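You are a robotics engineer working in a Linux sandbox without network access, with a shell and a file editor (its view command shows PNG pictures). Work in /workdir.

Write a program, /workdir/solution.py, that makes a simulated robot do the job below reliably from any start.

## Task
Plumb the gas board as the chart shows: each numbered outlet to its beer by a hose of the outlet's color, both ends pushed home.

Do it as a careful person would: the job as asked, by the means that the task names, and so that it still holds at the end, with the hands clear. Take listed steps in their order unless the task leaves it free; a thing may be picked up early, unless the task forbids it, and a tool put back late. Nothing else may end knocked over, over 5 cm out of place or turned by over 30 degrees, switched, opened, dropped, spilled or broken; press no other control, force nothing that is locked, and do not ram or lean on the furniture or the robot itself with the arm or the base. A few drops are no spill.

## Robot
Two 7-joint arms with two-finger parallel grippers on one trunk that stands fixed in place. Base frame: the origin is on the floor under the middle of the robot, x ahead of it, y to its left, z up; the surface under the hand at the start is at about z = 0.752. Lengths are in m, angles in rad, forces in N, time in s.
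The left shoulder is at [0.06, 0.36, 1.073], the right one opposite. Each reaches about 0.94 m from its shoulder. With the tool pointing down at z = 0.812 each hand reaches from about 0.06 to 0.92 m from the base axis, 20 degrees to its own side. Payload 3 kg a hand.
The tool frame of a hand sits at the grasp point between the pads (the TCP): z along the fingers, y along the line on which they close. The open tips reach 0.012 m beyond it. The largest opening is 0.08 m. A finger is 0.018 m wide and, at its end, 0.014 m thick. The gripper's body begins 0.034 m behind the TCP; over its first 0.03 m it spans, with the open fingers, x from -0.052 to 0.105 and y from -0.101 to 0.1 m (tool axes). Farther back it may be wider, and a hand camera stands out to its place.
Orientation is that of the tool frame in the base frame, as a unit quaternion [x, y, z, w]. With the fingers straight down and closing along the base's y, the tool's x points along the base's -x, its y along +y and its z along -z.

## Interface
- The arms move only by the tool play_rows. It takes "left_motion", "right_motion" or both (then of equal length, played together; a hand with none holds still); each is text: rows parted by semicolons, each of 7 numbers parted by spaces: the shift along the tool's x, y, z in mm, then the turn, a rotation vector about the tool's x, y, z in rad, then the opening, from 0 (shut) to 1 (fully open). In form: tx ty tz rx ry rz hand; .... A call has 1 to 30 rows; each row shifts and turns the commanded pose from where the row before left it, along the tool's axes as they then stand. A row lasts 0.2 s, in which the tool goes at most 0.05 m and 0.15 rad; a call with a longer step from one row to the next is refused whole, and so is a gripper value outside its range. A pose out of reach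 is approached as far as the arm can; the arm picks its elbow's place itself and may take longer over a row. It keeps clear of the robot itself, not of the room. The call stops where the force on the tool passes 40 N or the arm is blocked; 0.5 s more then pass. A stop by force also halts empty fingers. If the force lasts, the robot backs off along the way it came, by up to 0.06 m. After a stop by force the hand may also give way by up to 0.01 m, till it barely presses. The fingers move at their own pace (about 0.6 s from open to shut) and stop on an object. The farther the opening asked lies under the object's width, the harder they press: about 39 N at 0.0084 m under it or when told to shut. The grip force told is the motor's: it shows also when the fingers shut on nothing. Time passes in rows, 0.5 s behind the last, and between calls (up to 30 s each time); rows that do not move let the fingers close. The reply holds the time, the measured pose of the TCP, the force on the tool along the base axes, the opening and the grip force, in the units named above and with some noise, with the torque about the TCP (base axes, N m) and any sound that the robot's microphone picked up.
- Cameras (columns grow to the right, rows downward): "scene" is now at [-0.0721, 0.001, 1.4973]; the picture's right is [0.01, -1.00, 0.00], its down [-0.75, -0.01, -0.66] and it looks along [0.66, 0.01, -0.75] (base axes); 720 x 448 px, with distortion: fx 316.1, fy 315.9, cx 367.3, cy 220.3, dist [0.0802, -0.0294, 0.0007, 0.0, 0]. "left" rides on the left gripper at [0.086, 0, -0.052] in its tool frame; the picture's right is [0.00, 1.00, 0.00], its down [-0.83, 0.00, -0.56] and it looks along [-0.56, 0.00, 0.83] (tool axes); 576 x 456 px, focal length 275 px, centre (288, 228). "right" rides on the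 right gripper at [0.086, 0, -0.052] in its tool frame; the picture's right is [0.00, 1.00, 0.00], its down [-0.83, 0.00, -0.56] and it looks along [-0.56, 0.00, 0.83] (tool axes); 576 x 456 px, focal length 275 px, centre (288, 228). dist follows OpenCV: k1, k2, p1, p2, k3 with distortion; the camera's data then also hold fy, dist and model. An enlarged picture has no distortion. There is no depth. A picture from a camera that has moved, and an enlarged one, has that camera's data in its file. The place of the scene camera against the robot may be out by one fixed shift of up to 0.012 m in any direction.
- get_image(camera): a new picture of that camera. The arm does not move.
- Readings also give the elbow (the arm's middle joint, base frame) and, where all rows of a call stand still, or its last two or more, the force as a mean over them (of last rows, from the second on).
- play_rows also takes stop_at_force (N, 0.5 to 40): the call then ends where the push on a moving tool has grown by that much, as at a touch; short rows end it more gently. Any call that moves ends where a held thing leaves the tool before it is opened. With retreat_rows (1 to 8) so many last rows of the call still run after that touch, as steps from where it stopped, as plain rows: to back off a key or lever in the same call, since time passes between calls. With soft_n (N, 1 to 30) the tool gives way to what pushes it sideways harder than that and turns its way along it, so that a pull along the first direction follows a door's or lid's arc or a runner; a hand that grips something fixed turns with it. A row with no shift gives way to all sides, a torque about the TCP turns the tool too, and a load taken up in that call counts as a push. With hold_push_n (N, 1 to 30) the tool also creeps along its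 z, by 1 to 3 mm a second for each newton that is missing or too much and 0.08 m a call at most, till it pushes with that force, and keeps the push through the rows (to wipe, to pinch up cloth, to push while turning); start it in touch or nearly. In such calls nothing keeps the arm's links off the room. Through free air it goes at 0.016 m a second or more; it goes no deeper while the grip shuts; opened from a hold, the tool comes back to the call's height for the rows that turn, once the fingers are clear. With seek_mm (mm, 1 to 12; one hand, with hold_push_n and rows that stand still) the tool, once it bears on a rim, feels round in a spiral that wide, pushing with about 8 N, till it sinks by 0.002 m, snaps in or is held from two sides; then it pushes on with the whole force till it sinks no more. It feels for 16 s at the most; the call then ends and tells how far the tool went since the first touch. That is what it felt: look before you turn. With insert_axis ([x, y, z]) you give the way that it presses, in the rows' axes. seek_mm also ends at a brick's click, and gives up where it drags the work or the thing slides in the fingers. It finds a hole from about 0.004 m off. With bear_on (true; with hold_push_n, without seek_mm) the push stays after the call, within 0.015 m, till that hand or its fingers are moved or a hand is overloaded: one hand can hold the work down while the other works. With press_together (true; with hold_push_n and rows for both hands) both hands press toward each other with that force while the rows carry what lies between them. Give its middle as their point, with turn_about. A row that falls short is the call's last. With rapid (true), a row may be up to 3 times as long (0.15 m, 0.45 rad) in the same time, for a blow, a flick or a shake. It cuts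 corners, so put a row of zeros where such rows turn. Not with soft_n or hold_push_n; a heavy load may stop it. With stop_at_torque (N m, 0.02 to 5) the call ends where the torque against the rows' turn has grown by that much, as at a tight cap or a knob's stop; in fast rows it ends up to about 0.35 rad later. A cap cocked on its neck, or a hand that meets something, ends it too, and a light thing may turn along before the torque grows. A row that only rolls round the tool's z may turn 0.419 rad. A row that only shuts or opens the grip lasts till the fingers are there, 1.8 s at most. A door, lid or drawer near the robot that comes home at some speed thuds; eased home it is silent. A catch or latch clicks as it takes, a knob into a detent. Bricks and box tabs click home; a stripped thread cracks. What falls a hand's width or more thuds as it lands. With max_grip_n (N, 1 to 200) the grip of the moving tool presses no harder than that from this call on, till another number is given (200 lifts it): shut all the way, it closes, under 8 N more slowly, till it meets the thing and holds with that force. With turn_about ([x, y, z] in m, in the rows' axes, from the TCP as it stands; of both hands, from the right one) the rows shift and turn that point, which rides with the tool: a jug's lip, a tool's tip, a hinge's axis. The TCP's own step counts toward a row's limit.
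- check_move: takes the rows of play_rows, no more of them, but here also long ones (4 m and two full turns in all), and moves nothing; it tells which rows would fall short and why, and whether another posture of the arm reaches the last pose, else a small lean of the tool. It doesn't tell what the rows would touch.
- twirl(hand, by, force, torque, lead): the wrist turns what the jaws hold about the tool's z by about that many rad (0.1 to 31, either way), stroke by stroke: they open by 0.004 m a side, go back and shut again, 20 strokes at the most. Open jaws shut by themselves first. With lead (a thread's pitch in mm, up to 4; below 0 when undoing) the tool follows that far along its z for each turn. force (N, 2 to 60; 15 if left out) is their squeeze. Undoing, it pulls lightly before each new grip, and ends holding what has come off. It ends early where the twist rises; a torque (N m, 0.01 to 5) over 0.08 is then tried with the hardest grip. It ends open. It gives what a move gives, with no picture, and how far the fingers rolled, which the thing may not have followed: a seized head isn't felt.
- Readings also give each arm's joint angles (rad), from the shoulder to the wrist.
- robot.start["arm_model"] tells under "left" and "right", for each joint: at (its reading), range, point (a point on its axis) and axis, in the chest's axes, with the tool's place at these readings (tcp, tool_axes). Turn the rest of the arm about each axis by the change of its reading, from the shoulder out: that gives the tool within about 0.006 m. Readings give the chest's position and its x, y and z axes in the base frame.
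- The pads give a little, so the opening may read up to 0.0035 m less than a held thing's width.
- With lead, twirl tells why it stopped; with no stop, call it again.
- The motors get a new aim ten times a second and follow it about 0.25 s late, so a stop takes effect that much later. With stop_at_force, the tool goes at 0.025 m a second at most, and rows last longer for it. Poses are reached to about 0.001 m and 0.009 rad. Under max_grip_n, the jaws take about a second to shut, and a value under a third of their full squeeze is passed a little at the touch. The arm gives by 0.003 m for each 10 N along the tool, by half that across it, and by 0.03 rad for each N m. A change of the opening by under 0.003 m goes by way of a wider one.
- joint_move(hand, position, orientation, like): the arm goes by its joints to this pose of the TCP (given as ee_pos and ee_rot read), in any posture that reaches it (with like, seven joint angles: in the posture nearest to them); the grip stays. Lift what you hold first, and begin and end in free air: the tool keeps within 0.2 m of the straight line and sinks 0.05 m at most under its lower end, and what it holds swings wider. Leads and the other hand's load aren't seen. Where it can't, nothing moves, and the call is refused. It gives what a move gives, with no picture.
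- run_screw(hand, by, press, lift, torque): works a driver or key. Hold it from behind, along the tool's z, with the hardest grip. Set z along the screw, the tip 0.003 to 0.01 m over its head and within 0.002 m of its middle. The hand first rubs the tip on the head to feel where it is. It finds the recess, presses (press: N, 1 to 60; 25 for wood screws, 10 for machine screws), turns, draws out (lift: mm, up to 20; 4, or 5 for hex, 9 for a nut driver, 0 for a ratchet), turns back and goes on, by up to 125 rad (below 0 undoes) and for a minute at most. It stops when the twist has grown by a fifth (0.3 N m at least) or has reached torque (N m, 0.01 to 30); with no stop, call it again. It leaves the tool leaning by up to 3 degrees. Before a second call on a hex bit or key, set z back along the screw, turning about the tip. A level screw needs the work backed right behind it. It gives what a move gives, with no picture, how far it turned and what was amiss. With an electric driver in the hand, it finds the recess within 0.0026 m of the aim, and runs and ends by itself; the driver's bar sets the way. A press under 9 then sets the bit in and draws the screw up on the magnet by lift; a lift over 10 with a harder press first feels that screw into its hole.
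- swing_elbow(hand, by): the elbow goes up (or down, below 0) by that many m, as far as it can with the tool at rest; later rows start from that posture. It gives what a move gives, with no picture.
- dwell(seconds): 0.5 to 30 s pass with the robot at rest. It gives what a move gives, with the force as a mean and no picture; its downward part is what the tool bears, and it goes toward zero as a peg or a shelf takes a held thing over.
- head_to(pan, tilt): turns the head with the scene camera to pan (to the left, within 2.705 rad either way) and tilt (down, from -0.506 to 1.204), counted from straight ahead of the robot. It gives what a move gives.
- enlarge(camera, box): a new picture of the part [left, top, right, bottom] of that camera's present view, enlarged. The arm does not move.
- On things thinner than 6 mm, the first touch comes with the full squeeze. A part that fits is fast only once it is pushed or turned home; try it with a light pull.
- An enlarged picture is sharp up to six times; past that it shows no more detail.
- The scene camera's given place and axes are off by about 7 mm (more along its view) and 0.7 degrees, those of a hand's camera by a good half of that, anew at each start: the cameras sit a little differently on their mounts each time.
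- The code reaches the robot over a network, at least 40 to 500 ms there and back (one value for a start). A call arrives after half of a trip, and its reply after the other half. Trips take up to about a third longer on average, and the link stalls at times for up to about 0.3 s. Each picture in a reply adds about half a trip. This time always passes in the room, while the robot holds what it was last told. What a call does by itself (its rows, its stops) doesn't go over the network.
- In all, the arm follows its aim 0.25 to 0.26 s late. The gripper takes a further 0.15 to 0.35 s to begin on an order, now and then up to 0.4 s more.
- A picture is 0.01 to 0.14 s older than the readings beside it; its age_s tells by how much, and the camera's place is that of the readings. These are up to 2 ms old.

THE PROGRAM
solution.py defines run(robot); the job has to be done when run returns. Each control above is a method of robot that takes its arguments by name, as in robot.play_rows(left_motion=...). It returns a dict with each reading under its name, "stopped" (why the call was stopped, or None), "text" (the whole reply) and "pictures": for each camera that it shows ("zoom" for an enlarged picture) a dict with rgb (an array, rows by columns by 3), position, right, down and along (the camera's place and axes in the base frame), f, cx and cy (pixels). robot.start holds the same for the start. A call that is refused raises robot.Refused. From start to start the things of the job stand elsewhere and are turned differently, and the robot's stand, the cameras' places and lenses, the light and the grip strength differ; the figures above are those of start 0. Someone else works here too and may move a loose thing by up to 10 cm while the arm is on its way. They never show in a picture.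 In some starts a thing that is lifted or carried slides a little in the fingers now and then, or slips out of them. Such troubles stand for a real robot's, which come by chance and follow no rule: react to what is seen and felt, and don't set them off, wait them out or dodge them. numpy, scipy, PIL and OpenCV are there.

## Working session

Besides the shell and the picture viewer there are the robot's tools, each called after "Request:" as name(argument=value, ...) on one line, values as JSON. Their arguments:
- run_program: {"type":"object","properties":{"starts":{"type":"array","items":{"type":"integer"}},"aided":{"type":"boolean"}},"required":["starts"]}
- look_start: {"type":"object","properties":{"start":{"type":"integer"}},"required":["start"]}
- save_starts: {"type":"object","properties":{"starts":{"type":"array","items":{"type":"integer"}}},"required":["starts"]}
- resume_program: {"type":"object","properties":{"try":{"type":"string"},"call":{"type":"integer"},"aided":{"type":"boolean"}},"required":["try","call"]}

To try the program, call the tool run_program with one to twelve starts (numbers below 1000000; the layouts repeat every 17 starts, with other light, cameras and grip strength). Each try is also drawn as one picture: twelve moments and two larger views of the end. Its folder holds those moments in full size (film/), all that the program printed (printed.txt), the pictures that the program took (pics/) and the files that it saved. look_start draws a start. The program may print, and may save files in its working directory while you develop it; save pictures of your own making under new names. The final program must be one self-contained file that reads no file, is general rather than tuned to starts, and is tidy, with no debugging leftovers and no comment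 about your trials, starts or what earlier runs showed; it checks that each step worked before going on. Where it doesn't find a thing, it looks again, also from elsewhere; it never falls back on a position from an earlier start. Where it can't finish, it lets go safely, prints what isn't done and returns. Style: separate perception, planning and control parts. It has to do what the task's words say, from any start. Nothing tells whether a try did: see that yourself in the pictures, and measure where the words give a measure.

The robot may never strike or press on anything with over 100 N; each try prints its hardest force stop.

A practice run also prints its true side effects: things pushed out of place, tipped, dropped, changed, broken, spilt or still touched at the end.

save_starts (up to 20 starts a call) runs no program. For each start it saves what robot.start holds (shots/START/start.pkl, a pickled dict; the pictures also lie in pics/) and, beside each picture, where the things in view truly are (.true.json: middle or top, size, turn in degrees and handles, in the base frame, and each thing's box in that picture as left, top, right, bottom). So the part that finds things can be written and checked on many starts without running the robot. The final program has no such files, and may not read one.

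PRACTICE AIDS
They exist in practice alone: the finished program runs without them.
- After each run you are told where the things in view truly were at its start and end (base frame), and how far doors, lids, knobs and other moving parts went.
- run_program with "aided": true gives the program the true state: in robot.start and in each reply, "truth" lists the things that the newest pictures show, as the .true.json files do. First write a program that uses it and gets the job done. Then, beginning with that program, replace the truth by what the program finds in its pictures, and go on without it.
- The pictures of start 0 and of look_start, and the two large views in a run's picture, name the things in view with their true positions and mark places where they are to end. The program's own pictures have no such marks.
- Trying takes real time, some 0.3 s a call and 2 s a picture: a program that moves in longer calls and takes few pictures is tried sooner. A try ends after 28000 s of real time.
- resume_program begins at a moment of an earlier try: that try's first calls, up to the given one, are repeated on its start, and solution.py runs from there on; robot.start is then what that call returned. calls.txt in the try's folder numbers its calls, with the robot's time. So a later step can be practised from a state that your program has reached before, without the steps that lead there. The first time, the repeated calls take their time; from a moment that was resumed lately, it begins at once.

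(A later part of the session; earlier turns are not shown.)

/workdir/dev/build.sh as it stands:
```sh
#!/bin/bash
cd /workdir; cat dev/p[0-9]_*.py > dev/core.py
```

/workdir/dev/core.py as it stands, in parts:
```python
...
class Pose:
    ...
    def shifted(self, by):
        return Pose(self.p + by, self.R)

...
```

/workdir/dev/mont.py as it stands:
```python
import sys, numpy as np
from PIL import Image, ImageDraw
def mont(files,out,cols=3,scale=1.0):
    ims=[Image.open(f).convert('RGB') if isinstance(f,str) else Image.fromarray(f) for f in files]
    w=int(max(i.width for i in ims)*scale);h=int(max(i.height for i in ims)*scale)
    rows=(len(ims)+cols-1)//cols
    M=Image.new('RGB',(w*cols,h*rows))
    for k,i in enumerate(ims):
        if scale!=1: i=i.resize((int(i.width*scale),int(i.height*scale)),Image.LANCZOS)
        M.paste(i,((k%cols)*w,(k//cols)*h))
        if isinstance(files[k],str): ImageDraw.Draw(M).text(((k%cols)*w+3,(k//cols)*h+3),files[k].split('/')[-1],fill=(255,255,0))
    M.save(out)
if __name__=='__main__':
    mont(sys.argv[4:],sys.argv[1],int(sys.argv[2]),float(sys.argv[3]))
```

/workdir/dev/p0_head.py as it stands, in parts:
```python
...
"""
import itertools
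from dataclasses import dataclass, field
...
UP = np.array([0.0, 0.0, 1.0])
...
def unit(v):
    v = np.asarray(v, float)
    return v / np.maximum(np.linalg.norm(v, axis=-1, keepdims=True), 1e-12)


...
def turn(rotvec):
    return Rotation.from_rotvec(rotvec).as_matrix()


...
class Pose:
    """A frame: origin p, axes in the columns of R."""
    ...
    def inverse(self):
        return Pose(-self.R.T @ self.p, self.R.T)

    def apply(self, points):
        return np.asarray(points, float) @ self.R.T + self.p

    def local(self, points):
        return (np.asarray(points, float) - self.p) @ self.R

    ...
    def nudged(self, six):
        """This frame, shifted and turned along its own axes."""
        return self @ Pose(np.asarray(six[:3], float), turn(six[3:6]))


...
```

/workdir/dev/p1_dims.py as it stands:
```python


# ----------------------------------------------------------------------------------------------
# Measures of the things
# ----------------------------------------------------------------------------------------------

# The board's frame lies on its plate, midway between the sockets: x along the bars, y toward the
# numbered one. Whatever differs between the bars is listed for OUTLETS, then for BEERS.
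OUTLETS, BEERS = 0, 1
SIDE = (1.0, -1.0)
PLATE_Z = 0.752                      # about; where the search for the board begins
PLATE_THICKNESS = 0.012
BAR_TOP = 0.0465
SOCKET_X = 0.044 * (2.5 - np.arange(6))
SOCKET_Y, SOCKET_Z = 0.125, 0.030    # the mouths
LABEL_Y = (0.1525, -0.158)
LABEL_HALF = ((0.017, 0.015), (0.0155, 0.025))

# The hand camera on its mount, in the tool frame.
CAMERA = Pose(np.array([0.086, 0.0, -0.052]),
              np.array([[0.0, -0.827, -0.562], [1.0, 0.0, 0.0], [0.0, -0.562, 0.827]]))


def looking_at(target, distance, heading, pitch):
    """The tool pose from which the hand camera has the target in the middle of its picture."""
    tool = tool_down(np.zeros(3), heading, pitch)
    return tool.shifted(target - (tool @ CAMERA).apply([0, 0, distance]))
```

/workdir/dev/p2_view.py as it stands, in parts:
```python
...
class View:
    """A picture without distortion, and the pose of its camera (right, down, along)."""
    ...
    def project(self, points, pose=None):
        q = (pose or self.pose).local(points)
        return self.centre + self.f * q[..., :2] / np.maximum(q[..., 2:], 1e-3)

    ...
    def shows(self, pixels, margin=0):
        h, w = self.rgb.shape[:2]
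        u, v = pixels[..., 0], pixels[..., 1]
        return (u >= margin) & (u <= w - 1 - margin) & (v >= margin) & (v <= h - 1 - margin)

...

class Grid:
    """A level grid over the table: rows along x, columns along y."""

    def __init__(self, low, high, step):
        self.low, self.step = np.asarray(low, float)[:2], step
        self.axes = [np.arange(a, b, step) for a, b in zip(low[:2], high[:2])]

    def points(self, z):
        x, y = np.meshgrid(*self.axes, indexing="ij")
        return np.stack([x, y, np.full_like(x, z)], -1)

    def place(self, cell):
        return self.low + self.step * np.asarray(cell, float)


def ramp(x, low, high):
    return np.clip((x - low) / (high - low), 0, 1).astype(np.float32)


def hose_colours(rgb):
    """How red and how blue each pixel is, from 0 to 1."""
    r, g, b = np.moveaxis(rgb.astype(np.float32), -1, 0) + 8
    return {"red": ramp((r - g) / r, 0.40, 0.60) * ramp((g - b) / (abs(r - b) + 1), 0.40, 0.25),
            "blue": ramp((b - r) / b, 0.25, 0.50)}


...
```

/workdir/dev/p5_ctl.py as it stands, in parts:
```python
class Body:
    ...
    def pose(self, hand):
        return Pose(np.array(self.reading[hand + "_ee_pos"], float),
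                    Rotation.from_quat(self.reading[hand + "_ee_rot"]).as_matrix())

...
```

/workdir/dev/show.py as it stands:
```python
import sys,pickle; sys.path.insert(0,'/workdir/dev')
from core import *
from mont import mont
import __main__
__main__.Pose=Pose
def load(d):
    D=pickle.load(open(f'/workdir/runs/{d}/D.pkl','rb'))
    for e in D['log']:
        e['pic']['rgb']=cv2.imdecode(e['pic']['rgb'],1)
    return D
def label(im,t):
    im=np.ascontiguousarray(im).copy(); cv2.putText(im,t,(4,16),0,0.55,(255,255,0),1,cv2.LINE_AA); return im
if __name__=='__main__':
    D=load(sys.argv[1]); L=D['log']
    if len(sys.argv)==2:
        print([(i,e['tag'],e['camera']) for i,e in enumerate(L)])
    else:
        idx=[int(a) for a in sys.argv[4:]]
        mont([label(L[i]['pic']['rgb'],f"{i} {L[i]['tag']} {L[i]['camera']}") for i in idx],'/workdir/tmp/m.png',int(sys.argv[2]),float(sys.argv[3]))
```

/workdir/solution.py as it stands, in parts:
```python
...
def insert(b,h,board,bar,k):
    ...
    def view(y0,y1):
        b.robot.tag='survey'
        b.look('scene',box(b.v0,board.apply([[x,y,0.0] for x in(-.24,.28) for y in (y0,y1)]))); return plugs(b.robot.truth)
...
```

View /workdir/tmp/m.png

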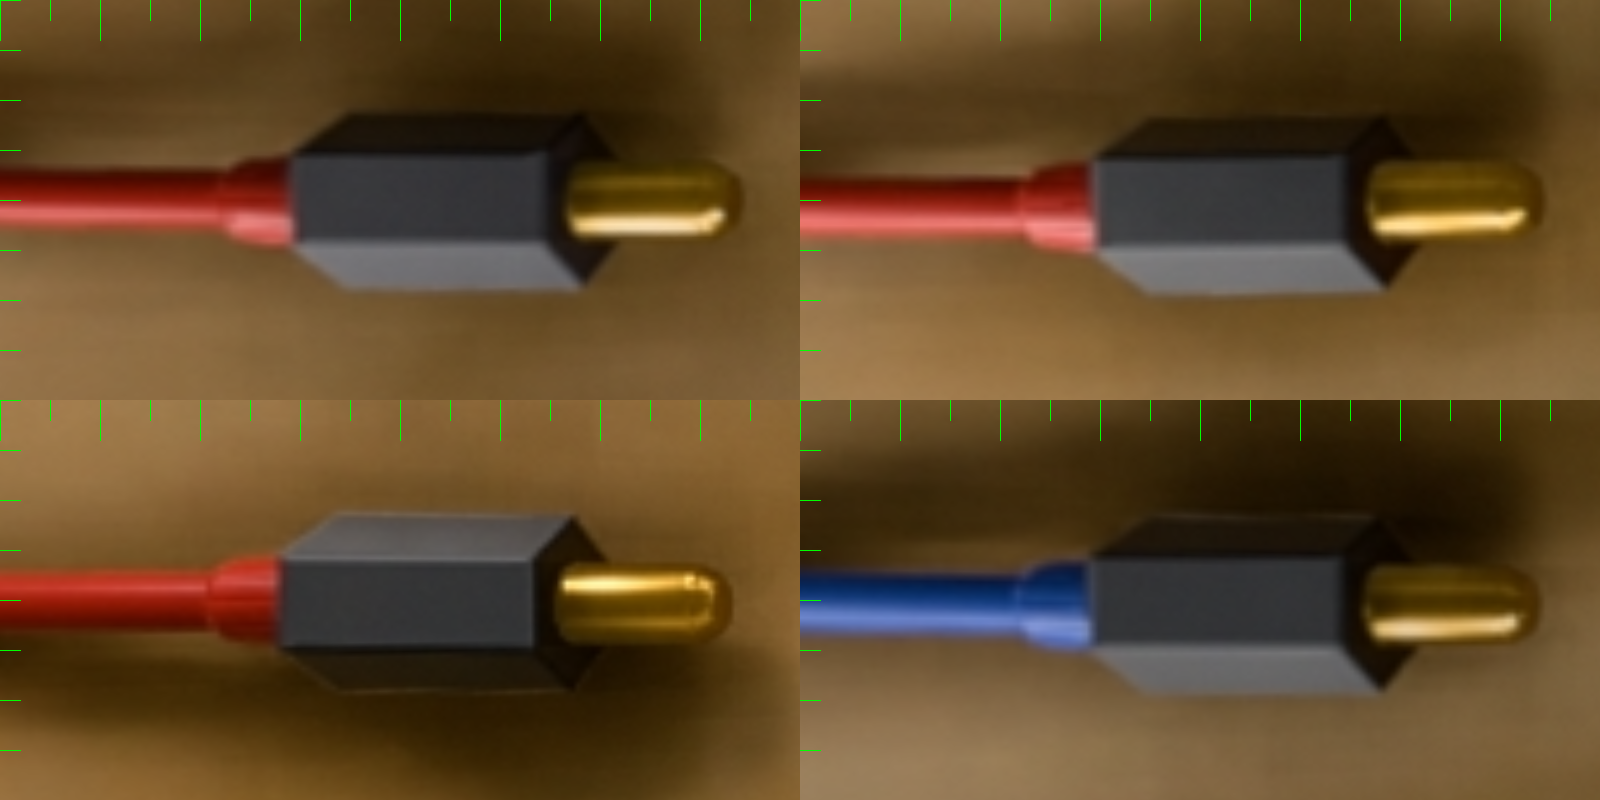

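```bash
cd /workdir; python3 - <<'EOF'
s=open('dev/p1_dims.py').read()
s=s.replace('''
# The hand camera on its mount''','''
# A plug's frame lies in the middle of its hexagonal body, x toward the tip, corners along y.
BODY_HALF, BODY_RADIUS, BODY_FLAT = 0.012, 0.009, 0.0078
TIP_X, STEM_RADIUS = 0.027, 0.004
BOOT_X, BOOT_RADIUS = -0.022, 0.0044

# The hand camera on its mount''')
open('dev/p1_dims.py','w').write(s)
s=open('dev/p2_view.py').read()
s=s.replace("import","import")
s=s.replace('''

class Grid:''','''
    def around(self, point, radius, step):
        """The part of the picture about a point, scaled so that a pixel there spans a step."""
        part, size = copy.copy(self), int(2 * radius / step)
        part.f = self.pose.local(point)[2] / step
        scale = part.f / self.f
        shift = size / 2 - scale * self.project(point)
        part.centre = scale * self.centre + shift
        smooth = self.rgb if scale > 0.7 else cv2.blur(self.rgb, (int(0.5 / scale) * 2 + 1,) * 2)
        part.rgb = cv2.warpAffine(smooth, np.column_stack([scale * np.eye(2), shift]), (size, size),
                                  borderMode=cv2.BORDER_REPLICATE)
        return part


class Grid:''')
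open('dev/p2_view.py','w').write(s)
s=open('dev/p0_head.py').read()
s=s.replace("import itertools","import copy\nimport itertools")
open('dev/p0_head.py','w').write(s)
EOF
cat > dev/p3_plug.py <<'EOF'


# ----------------------------------------------------------------------------------------------
# Perception: plugs
# ----------------------------------------------------------------------------------------------

COLOURS = ("red", "blue")
HEX_CORNERS, HEX_FACES = (np.array([[0, np.cos(a), np.sin(a)] for a in np.radians(np.arange(first, 360, 60))])
                          for first in (0, 30))
ALONG = np.array([1.0, 0.0, 0.0])


@dataclass
class Plug:
    pose: Pose
    colour: str
    score: float


def part_maps(rgb, colour):
    """How much each pixel looks like hose of this colour, like a plug's body and like brass."""
    r, g, b = np.moveaxis(rgb.astype(np.float32), -1, 0) + 10
    top = np.maximum(r, b)
    body = ramp(abs(r - b) / top, 0.42, 0.22) * ramp(top, 170, 100)
    body = np.maximum(body, ramp(top, 50, 30))
    brass = ramp((g - b) / g, 0.35, 0.65) * ramp(g / r, 0.62, 0.72) * ramp(r, 40, 70)
    return np.dstack([hose_colours(rgb)[colour], body, brass])


def soften(image, width):
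    """Blur by two box passes, each so many pixels wide."""
    return cv2.blur(cv2.blur(image, (width, width)), (width, width))


def edge_map(rgb, width):
    """The colour gradient's tensor (xx, xy, yy), weighted so that all clear edges count alike."""
    image = soften(np.sqrt(rgb.astype(np.float32) + 4), width)
    dy, dx = np.gradient(image, axis=(0, 1))
    tensor = np.dstack([np.einsum("ijk,ijk->ij", a, b) for a, b in ((dx, dx), (dx, dy), (dy, dy))])
    return tensor * (width + 1) ** 2


def pick_values(image, pixels):
    pixels = pixels.astype(np.float32)
    return cv2.remap(image, pixels[..., 0], pixels[..., 1], cv2.INTER_LINEAR)


class PlugMatch:
    """Rates many poses of a plug at once against one view."""

    def __init__(self, view, colour, width):
        self.view = view
        self.parts = soften(part_maps(view.rgb, colour), width)
        self.edges = edge_map(view.rgb, width)

    def __call__(self, centres, axes):
        eye = np.einsum("nji,nj->ni", axes, self.view.pose.p - centres)

        def pixels(points):
            return self.view.project(points @ axes.transpose(0, 2, 1) + centres[:, None])

        outline, weights = plug_edges(eye)
        ends = pixels(outline.reshape(len(eye), -1, 3)).reshape(len(eye), -1, 2, 2)
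        way = ends[:, :, 1] - ends[:, :, 0]
        length = np.linalg.norm(way, axis=-1) + 1e-6
        tx, ty = way[..., 0] / length, way[..., 1] / length
        contrast = 0
        for t in (0.17, 0.5, 0.83):
            xx, xy, yy = np.moveaxis(pick_values(self.edges, ends[:, :, 0] + t * way), -1, 0)
            across = np.sqrt(abs(xx * ty * ty - 2 * xy * tx * ty + yy * tx * tx))
            along = np.sqrt(abs(xx + yy - across ** 2))
            contrast = contrast + (across - along) / (across + along + 2.0) / 3
        weights = weights * length
        edges = (contrast * weights).sum(1) / weights.sum(1)
        return edges + 0.5 * part_score(pick_values(self.parts, pixels(plug_spots(eye))))


def facing(eye):
    """For eyes in plugs' frames: the ways toward the eye and sideways, both square to the axis,
    and how far the body hides the boot and the stem."""
    toward = unit(eye * [0, 1, 1])
    slope = eye[:, 0] / np.linalg.norm(eye[:, 1:], axis=1)
    hidden = [np.clip(sign * slope * (BODY_RADIUS - 0.002), 0, 0.009) for sign in (1, -1)]
    return toward, np.cross(ALONG, toward), *hidden


def plug_edges(eye):
    """The plug's edges (eye, edge, end, xyz) and how plainly each shows."""
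    toward, side, boot_hidden, stem_hidden = facing(eye)
    sight = unit(eye)
    shown = ramp(sight @ HEX_FACES.T, 0.02, 0.15)
    front, back = (ramp(sign * sight[:, :1], 0.05, 0.2) for sign in (1, -1))
    ring, half = BODY_RADIUS * HEX_CORNERS, BODY_HALF * ALONG
    ring_edges = np.stack([ring, np.roll(ring, -1, 0)], 1)
    body = np.concatenate([np.stack([ring - half, ring + half], 1), ring_edges + half, ring_edges - half])
    weights = [a + b - 1.4 * a * b for a, b in
               ((shown, np.roll(shown, 1, 1)), (shown, front), (shown, back))]

    def at(x):
        return np.multiply.outer(x + np.zeros(len(eye)), ALONG)

    dome = at(TIP_X - 0.0035)
    ahead = unit(ALONG - sight * sight[:, :1])
    arc = [dome + STEM_RADIUS * (np.cos(a) * side + np.sin(a) * ahead) for a in np.linspace(0, np.pi, 5)]
    rounds = list(zip(arc, arc[1:]))
    for out in (side, -side):
        rounds.append((at(BODY_HALF + stem_hidden) + STEM_RADIUS * out, dome + STEM_RADIUS * out))
        rounds.append((at(BOOT_X) + 0.004 * out, at(-BODY_HALF - boot_hidden) + BOOT_RADIUS * out))
    rounds = np.moveaxis(np.array(rounds), 2, 0)
    edges = np.concatenate([np.broadcast_to(body, (len(eye), *body.shape)), rounds], 1)
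    return edges, np.concatenate(weights + [np.full(rounds.shape[:2], 1.3)], 1)


def plug_spots(eye):
    """Points on the plug and beside it, in the groups that part_score expects."""
    toward, side, boot_hidden, stem_hidden = facing(eye)
    boot, stem, zero = -BODY_HALF - boot_hidden, BODY_HALF + stem_hidden, np.zeros(len(eye))
    spots = [(boot - x, y, 0) for x in (0.002, 0.006) for y in (-0.002, 0.002)]
    spots += [(zero + x, y, 0.004) for x in (-0.009, 0, 0.009) for y in (-0.005, 0, 0.005)]
    spots += [(stem + (TIP_X - stem) * t, y, 0) for t in (0.3, 0.75) for y in (-0.002, 0.002)]
    spots += [(zero + x, y, 0) for x in (-0.006, 0.006) for y in (-0.0125, 0.0125)]
    spots += [(zero + 0.022, y, 0) for y in (-0.0075, 0.0075)]
    return np.stack([np.multiply.outer(x, ALONG) + y * side + z * toward for x, y, z in spots], 1)


def part_score(values):
    """From part_maps at plug_spots: near 1 where hose, body and stem are all in their places."""
    hose, body, brass = np.moveaxis(values, -1, 0)
    found = np.array([hose[:, :4].mean(1), (body - hose)[:, 4:13].mean(1), (brass - hose - body)[:, 13:17].mean(1)])
    framed = 2 - body[:, 17:21].mean(1) - brass[:, 21:].mean(1)
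    return 0.2 * found.sum(0) + 0.2 * found[:2].min(0) + 0.1 * framed


def fit_plug(views, colour, start, spread, steps=(0.0008, 0.0004)):
    """The plug's pose near a start that best matches the views.

    The rows of spread are the shifts (base axes) and turns (the plug's own) to be tried.
    """
    random = np.random.default_rng(0)
    spread = np.asarray(spread, float)
    mean, scatter = np.zeros(len(spread)), np.eye(len(spread))

    def poses(amounts):
        change = amounts @ spread
        return start.p + change[:, :3], start.R @ turn(change[:, 3:])

    for level_, step in enumerate(steps):
        reach = 0.04 + 2 * np.linalg.norm(scatter.T @ spread[:, :3])
        centre = poses(mean[None])[0][0]
        matches = [PlugMatch(view.around(centre, reach, step), colour, 3) for view in views]
        for count in (900, 400, 300, 200, 200, 200) if level_ == 0 else (200,) * 6:
            tried = mean + random.standard_normal((count, len(mean))) @ scatter.T
            tried[0] = mean
            scores = np.mean([match(*poses(tried)) for match in matches], 0)
            order = np.argsort(0.003 * (tried ** 2).sum(1) - scores)
            best = tried[order[:20]]
            mean = best.mean(0)
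            scatter = np.linalg.cholesky(1.3 * np.cov(best.T) + 0.1 * scatter @ scatter.T)
    centres, axes = poses(mean[None])
    return Plug(Pose(centres[0], axes[0]), colour, min(float(match(centres, axes)[0]) for match in matches))
EOF
bash dev/build.sh
cat >> dev/show.py <<'EOF'
def draw_plug(v,pose,im=None,col=(0,255,0)):
    im=np.ascontiguousarray(v.rgb).copy() if im is None else im
    e,w=plug_edges(pose.local(v.pose.p)[None])
    for seg,ww in zip(e[0],w[0]):
        if ww>0.3:
            a,b=(v.project(pose.apply(seg))*16).round().astype(int)
            cv2.line(im,tuple(map(int,a)),tuple(map(int,b)),col,1,cv2.LINE_AA,4)
    return im
def true_plugs(truth):
    out=[]
    for t in truth:
        if 'plug' in t['name']:
            h=np.radians(t['yaw']+90); R=turn(UP*h)@turn([0,np.radians(90-t['tilt']),0])
            out.append(Plug(Pose(np.array(t['centre'])-0.0025*R[:,0],R),t['name'].split()[0],t['tilt']))
    return out
EOF
python3 - <<'EOF'
s=open('/workdir/dev/show.py').read()
a=s.index("if __name__"); b=s.index("def draw_plug")
open('/workdir/dev/show.py','w').write(s[:a]+s[b:]+s[a:b])
EOF
cat > tmp/a.py <<'EOF'
import sys,time; sys.path.insert(0,'/workdir/dev')
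from show import *
np.set_printoptions(precision=1,suppress=True)
rng=np.random.default_rng(1); out=[]
for d in ['007_start9','007_start11','007_start2']:
  D=load(d); L=D['log']
  for i,e in enumerate(L):
    if e['tag']!='above': continue
    V=[View(x['pic'],D['err'][x['camera']]) for x in L[i:i+2]]
    tcp=(V[1].told@CAMERA.inverse()).p-0.045*UP
    t=min(true_plugs(L[i+1]['truth']),key=lambda t:np.linalg.norm(t.pose.p-tcp))
    if np.linalg.norm(t.pose.p-tcp)>0.02: continue
    sp=np.diag([0.003,0.003,0.004,0.4,0.15,0.15])
    st=t.pose.nudged(rng.standard_normal(6)@sp)
    t0=time.process_time(); p=fit_plug(V,t.colour,st,sp); t1=time.process_time()
    dd=t.pose.inverse()@p.pose
    print(d,i,'%.2f'%p.score,dd.p*1000,np.degrees(Rotation.from_matrix(dd.R).as_rotvec()),t.score,'%.2fs'%(t1-t0))
    out.append(label(draw_plug(V[1].around(t.pose.p,0.035,0.00025),p.pose),f'{i}'))
mont(out,'/workdir/tmp/m.png',7,0.9)
EOF
python3 tmp/a.py
```

```text
007_start9 12 0.75 [-0.6  0.  -1.6] [-56.8  14.1   7.7] 90 0.22s
007_start9 18 0.84 [-1.5  0.2 -2. ] [-21.8   2.8   1.4] 90 0.14s
007_start9 24 0.77 [-1.4  0.1 -3.5] [-1.2  4.8 -0.7] 90 0.14s
007_start9 30 0.78 [-3.8  0.3 -4. ] [-15.6  12.8   2.1] 90 0.14s
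007_start9 36 0.79 [-4.9 -0.  -5.6] [-4.2 14.5  1.8] 90 0.14s
007_start9 42 0.54 [-0.6  0.7 -1.8] [64.   1.8 -1.4] 90 0.14s
007_start9 48 0.79 [-1.6  0.7 -3.1] [-0.7  2.3  1.2] 90 0.14s
007_start9 60 0.76 [-0.5  0.1 -1.8] [-1.5  1.7 -0.1] 90 0.14s
007_start9 66 0.88 [-1.1  0.9 -0.3] [-3.3  9.8  1.6] 75 0.14s
007_start11 12 0.77 [-1.1  0.6  0.1] [-1.6  1.1  0.4] 90 0.13s
007_start11 18 0.81 [-1.6  1.  -0.8] [-16.9   2.7   0.5] 90 0.13s
007_start11 24 0.73 [-3.3  0.  -2.5] [-1.2  5.   1.7] 90 0.13s
007_start11 30 0.69 [-4.1  1.1 -1.9] [45.6  2.9 -0.7] 90 0.13s
007_start11 36 0.79 [-1.4  0.3  0.4] [0.2 2.3 0.9] 90 0.13s
007_start11 42 0.58 [-2.8  0.6 -1.1] [0.8 0.6 2. ] 90 0.18s
007_start11 48 0.80 [-1.7  0.7 -0. ] [-0.2  2.5 -0.1] 90 0.13s
007_start11 54 0.56 [-2.9 -0.4 -2.6] [11.5  5.7 -0.9] 86 0.13s
007_start11 60 0.80 [-0.9  0.8  0.6] [ 0.5  0.8 -2. ] 90 0.13s
007_start11 66 0.89 [-1.3  0.6  2.9] [-1.9  1.  -0.6] 74 0.13s
007_start2 12 0.77 [-0.5 -0.6 -3.5] [-1.4  2.7  0.1] 90 0.18s
007_start2 24 0.69 [-4.1 -0.5 -8.6] [-2.9 12.3  0.5] 90 0.14s
007_start2 42 0.75 [ 0.3 -0.6 -2.2] [ 3.6  0.2 -1. ] 89 0.13s
007_start2 48 0.80 [-0.4  1.  -2.4] [1.5 2.  0.6] 90 0.13s
007_start2 54 0.78 [-1.  -0.5 -3.1] [62.6  1.3 -0.9] 89 0.13s
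007_start2 60 0.88 [-1.   0.  -4.3] [-0.7  2.  -1.2] 90 0.13s
007_start2 66 0.67 [ 0.8  0.7 -1.8] [0.4 0.7 0.8] 74 0.13s
```

View /workdir/tmp/m.png

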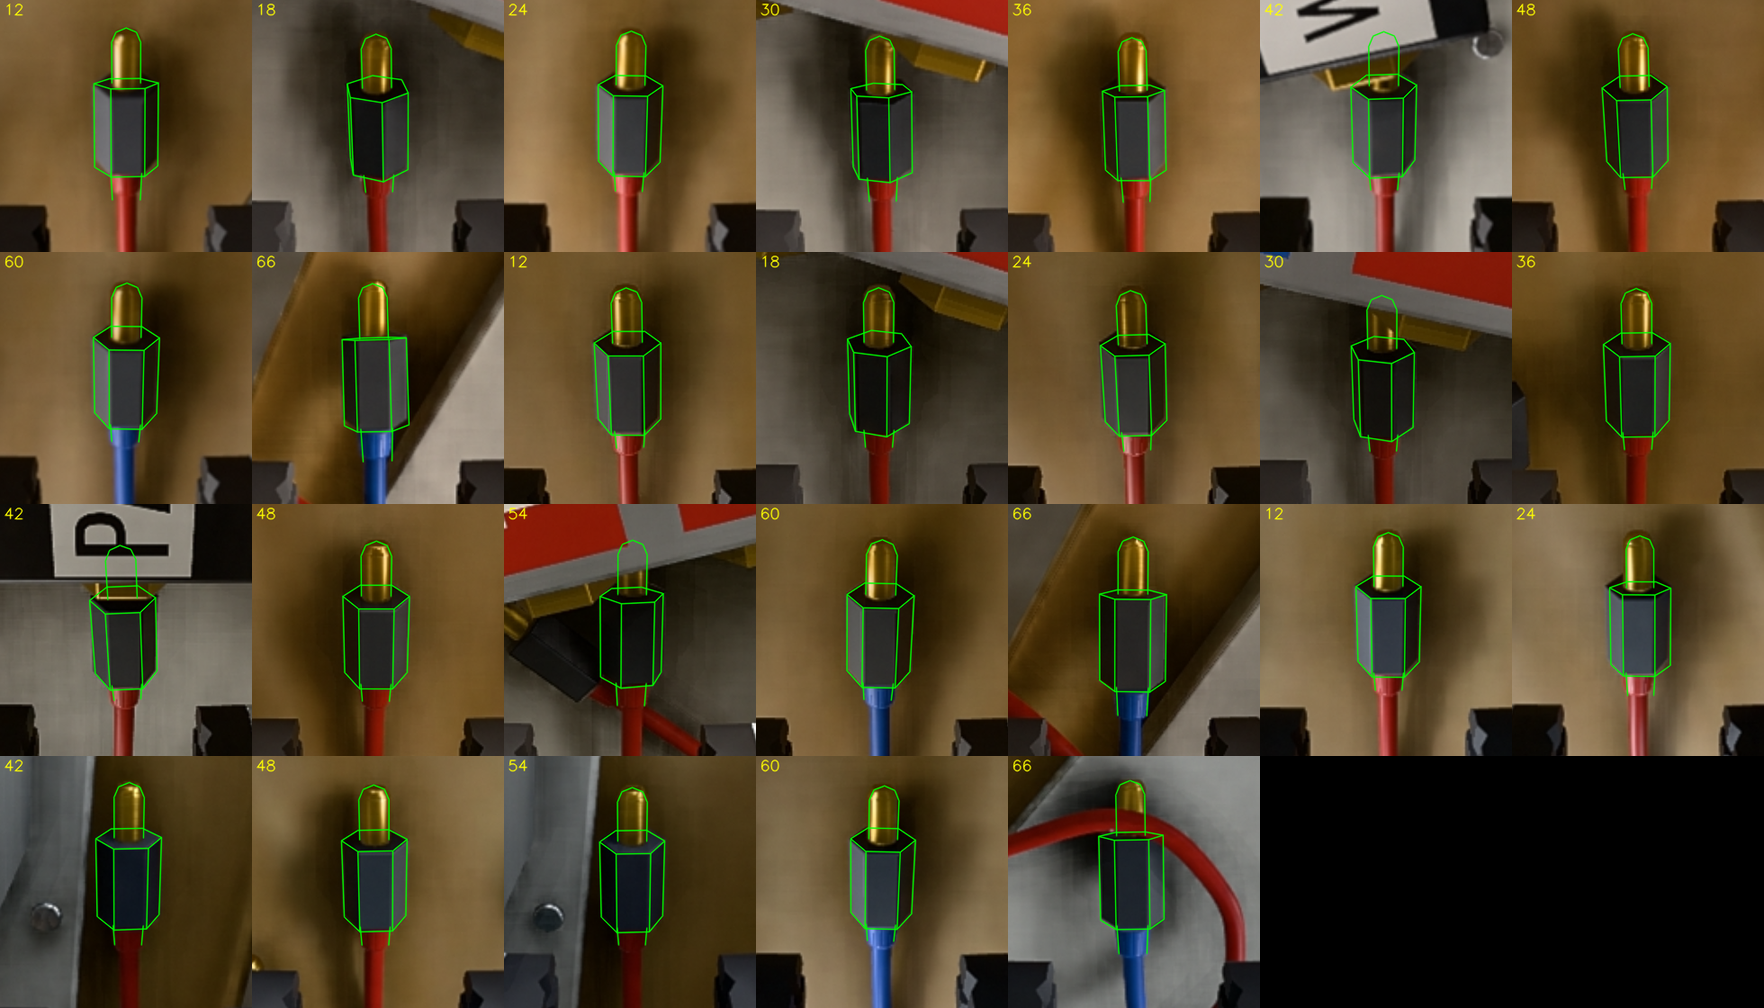

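```bash
cd /workdir; python3 - <<'EOF'
s=open('dev/p3_plug.py').read()
s=s.replace('''            best = tried[order[:20]]
            mean = best.mean(0)
            scatter = np.linalg.cholesky(1.3 * np.cov(best.T) + 0.1 * scatter @ scatter.T)
''','''            gains = tried[order[:20]] - mean
            mean = mean + gains.mean(0)
            scatter = np.linalg.cholesky(gains.T @ gains / len(gains) + 0.1 * scatter @ scatter.T)
''').replace("(900, 400, 300, 200, 200, 200) if level_ == 0 else (200,) * 6","(900, 400, 300, 200, 200, 200, 200) if level_ == 0 else (200,) * 12")
open('dev/p3_plug.py','w').write(s)
EOF
bash dev/build.sh; python3 tmp/a.py
```

```text
007_start9 12 0.76 [-0.8 -0.2 -2.2] [-1.1 13.9 -0. ] 90 0.27s
007_start9 18 0.84 [-1.5  0.2 -2.1] [38.   3.1 -0. ] 90 0.19s
007_start9 24 0.77 [-1.5  0.1 -3.8] [-1.3  4.4 -1.2] 90 0.19s
007_start9 30 0.78 [-3.6  0.4 -3.8] [-14.4  13.    1.8] 90 0.19s
007_start9 36 0.79 [-5.1 -0.  -6.1] [-4.  15.1  1.7] 90 0.19s
007_start9 42 0.53 [-0.8  0.6 -2.2] [63.2  2.  -2.1] 90 0.19s
007_start9 48 0.79 [-1.6  0.8 -3.1] [0.8 2.2 1.2] 90 0.18s
007_start9 60 0.76 [-0.5 -0.  -1.8] [-2.1  0.9  0. ] 90 0.19s
007_start9 66 0.88 [-1.   0.8  0.4] [-3.6  9.5  1.7] 75 0.18s
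007_start11 12 0.77 [-1.4  0.5 -0.1] [-1.   1.5  0.1] 90 0.17s
007_start11 18 0.81 [-1.5  1.  -0.6] [-17.2   2.9   0.5] 90 0.17s
007_start11 24 0.73 [-2.2  0.  -1. ] [0.5 2.6 1.6] 90 0.18s
007_start11 30 0.69 [-2.5  1.1  0.2] [47.   2.3 -0.8] 90 0.18s
007_start11 36 0.79 [-1.4  0.3  0.4] [0.8 2.3 0.9] 90 0.18s
007_start11 42 0.58 [-2.   0.4  0.3] [ 1.6 -0.1  1.9] 90 0.18s
007_start11 48 0.80 [-1.6  0.7  0.2] [-0.1  2.6  0. ] 90 0.17s
007_start11 54 0.56 [-2.8 -0.4 -2.4] [11.7  5.8 -0.9] 86 0.17s
007_start11 60 0.80 [-0.9  0.8  0.6] [ 0.8  1.  -2. ] 90 0.18s
007_start11 66 0.90 [-1.4  0.7  2.5] [-0.9  1.5 -0.3] 74 0.17s
007_start2 12 0.78 [-0.5 -0.6 -3.7] [-0.2  2.1  0.2] 90 0.17s
007_start2 24 0.71 [-3.7 -0.6 -8.2] [-2.4  7.8  0.8] 90 0.17s
007_start2 42 0.75 [ 0.3 -0.6 -2.1] [ 3.4  0.4 -0.9] 89 0.17s
007_start2 48 0.80 [-0.3  1.  -2.4] [1.5 2.2 0.6] 90 0.17s
007_start2 54 0.78 [-0.7 -0.4 -2.6] [ 4.1  0.5 -0.3] 89 0.18s
007_start2 60 0.88 [-0.9 -0.  -4.3] [-0.7  1.7 -1.3] 90 0.18s
007_start2 66 0.67 [ 0.7  0.7 -2.2] [0.6 0.9 0.9] 74 0.18s
```

```bash
cd /workdir; cat > tmp/b.py <<'EOF'
import sys,time; sys.path.insert(0,'/workdir/dev')
from show import *
np.set_printoptions(precision=1,suppress=True)
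rng=np.random.default_rng(1); out=[]
for d in ['007_start9','007_start11','007_start2']:
  D=load(d); L=D['log']
  for i,e in enumerate(L):
    if e['tag'] not in('pre',): continue
    v=View(e['pic'],D['err'][e['camera']]); tool=View(L[i-1]['pic']).told
    tcp=View(e['pic']).told.p
    T=[t for t in true_plugs(e['truth']) if abs(np.linalg.norm(t.pose.p-tcp)-0.1)<0.015 and t.pose.p[2]>0.772]
    if not T: continue
    t=min(T,key=lambda t:np.linalg.norm(v.project(t.pose.p)-[288,228]))
    R=t.pose.R
    sp=np.zeros((6,6)); sp[:3,:3]=np.diag([0.003,0.0005,0.003])@R.T; sp[3:,3:]=np.diag([0.4,0.15,0.02])
    st=t.pose.shifted(rng.standard_normal(3)@sp[:3,:3]*0.7)
    t0=time.process_time(); p=fit_plug([v],t.colour,st,sp,(0.0006,0.0002)); t1=time.process_time()
    dd=t.pose.inverse()@p.pose
    print(d,i,'%.2f'%p.score,dd.p*1000,np.degrees(Rotation.from_matrix(dd.R).as_rotvec()),t.score,'tip',(dd.apply([TIP_X,0,0])-[TIP_X,0,0])*1000,'%.2fs'%(t1-t0))
    out.append(label(draw_plug(v.around(t.pose.p+0.005*R[:,0],0.025,0.000125),p.pose),f'{i}'))
mont(out[::2],'/workdir/tmp/m.png',5,0.9)
EOF
python3 tmp/b.py
```

```text
007_start9 15 0.83 [-0.3 -0.2  1.2] [-13.9   6.1   1.1] 94 tip [-0.4 -0.  -1.7] 0.22s
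007_start9 21 0.82 [1.2 0.3 1.2] [-28.7   3.7   0.9] 91 tip [ 1.2  0.3 -0.6] 0.12s
007_start9 27 0.75 [ 0.2 -0.6  1.8] [-12.3   6.9   0.1] 90 tip [-0.  -0.9 -1.5] 0.11s
007_start9 33 0.73 [1.3 0.  2.3] [-14.5   6.7   1.4] 93 tip [ 1.1  0.2 -0.9] 0.11s
007_start9 39 0.62 [ 0.3 -0.2 -1.1] [-3.5 -2.9 -0.6] 90 tip [ 0.3 -0.4  0.2] 0.11s
007_start9 45 0.85 [-0.4 -0.5  0.6] [16.7  4.7 -1. ] 90 tip [-0.5 -0.6 -1.7] 0.12s
007_start9 51 0.73 [-0.4 -0.2 -1.1] [-2.4 -1.3 -0.7] 97 tip [-0.4 -0.6 -0.5] 0.13s
007_start9 57 0.34 [-1.4  0.6  0.5] [15.3 13.4 -1.3] 91 tip [-2.2  0.8 -5.7] 0.11s
007_start9 63 0.81 [-2.6 -0.8 -1.7] [ 3.6  7.3 -0.2] 91 tip [-2.8 -0.8 -5.1] 0.11s
007_start9 69 0.33 [-4.6  0.5  2.5] [ 14.7 -21.1  -2. ] 85 tip [-6.4 -1.6 12. ] 0.12s
007_start11 15 0.76 [-0.3 -0.1  1. ] [-7.9  3.1  0.4] 90 tip [-0.3  0.  -0.5] 0.11s
007_start11 21 0.74 [-0.5 -0.2  0.2] [-14.1   0.8   0.1] 90 tip [-0.5 -0.2 -0.2] 0.11s
007_start11 27 0.77 [0.  0.1 3. ] [-9.9  5.1 -0.4] 90 tip [-0.1 -0.4  0.6] 0.11s
007_start11 33 0.67 [ 1.  -1.   4.4] [-15.7   4.6   0. ] 91 tip [ 0.9 -1.3  2.3] 0.11s
007_start11 39 0.78 [-0.5 -1.   0.3] [-1.5  1.  -0.6] 90 tip [-0.5 -1.2 -0.1] 0.11s
007_start11 51 0.70 [-0.3 -1.   0.8] [ 7.2  3.6 -1.3] 95 tip [-0.3 -1.5 -0.9] 0.11s
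007_start11 57 0.56 [-4.  -0.4 -2.7] [ 5.6 10.9  2.5] 90 tip [-4.5  1.  -7.8] 0.11s
007_start11 63 0.76 [-1.6 -0.2  0.6] [-7.3  7.3  1.2] 94 tip [-1.8  0.1 -2.8] 0.11s
007_start11 69 0.68 [-0.6 -0.6  1. ] [10.2  0.1 -0.1] 88 tip [-0.6 -0.6  0.9] 0.10s
007_start2 15 0.74 [-0.1 -0.9 -1.1] [-12.7   5.9   0.6] 95 tip [-0.2 -0.9 -3.9] 0.12s
007_start2 27 0.55 [-0.3 -0.2 -1.7] [-2.6  0.2  0.1] 90 tip [-0.3 -0.1 -1.8] 0.11s
007_start2 51 0.52 [-0.4 -0.9 -5. ] [ -5.4 -21.7   0.9] 91 tip [-2.3  0.   4.9] 0.11s
007_start2 57 0.43 [-2.9  0.8  0.8] [18.9 31.5 -1. ] 93 tip [ -6.8   2.8 -13.1] 0.12s
007_start2 63 0.59 [-0.2 -0.9 -2.5] [-2.9 -0.6 -0.5] 94 tip [-0.2 -1.1 -2.2] 0.11s
007_start2 69 0.51 [0.5 0.3 0.1] [-19.5   7.5   0.1] 88 tip [ 0.3 -0.2 -3.4] 0.11s
```

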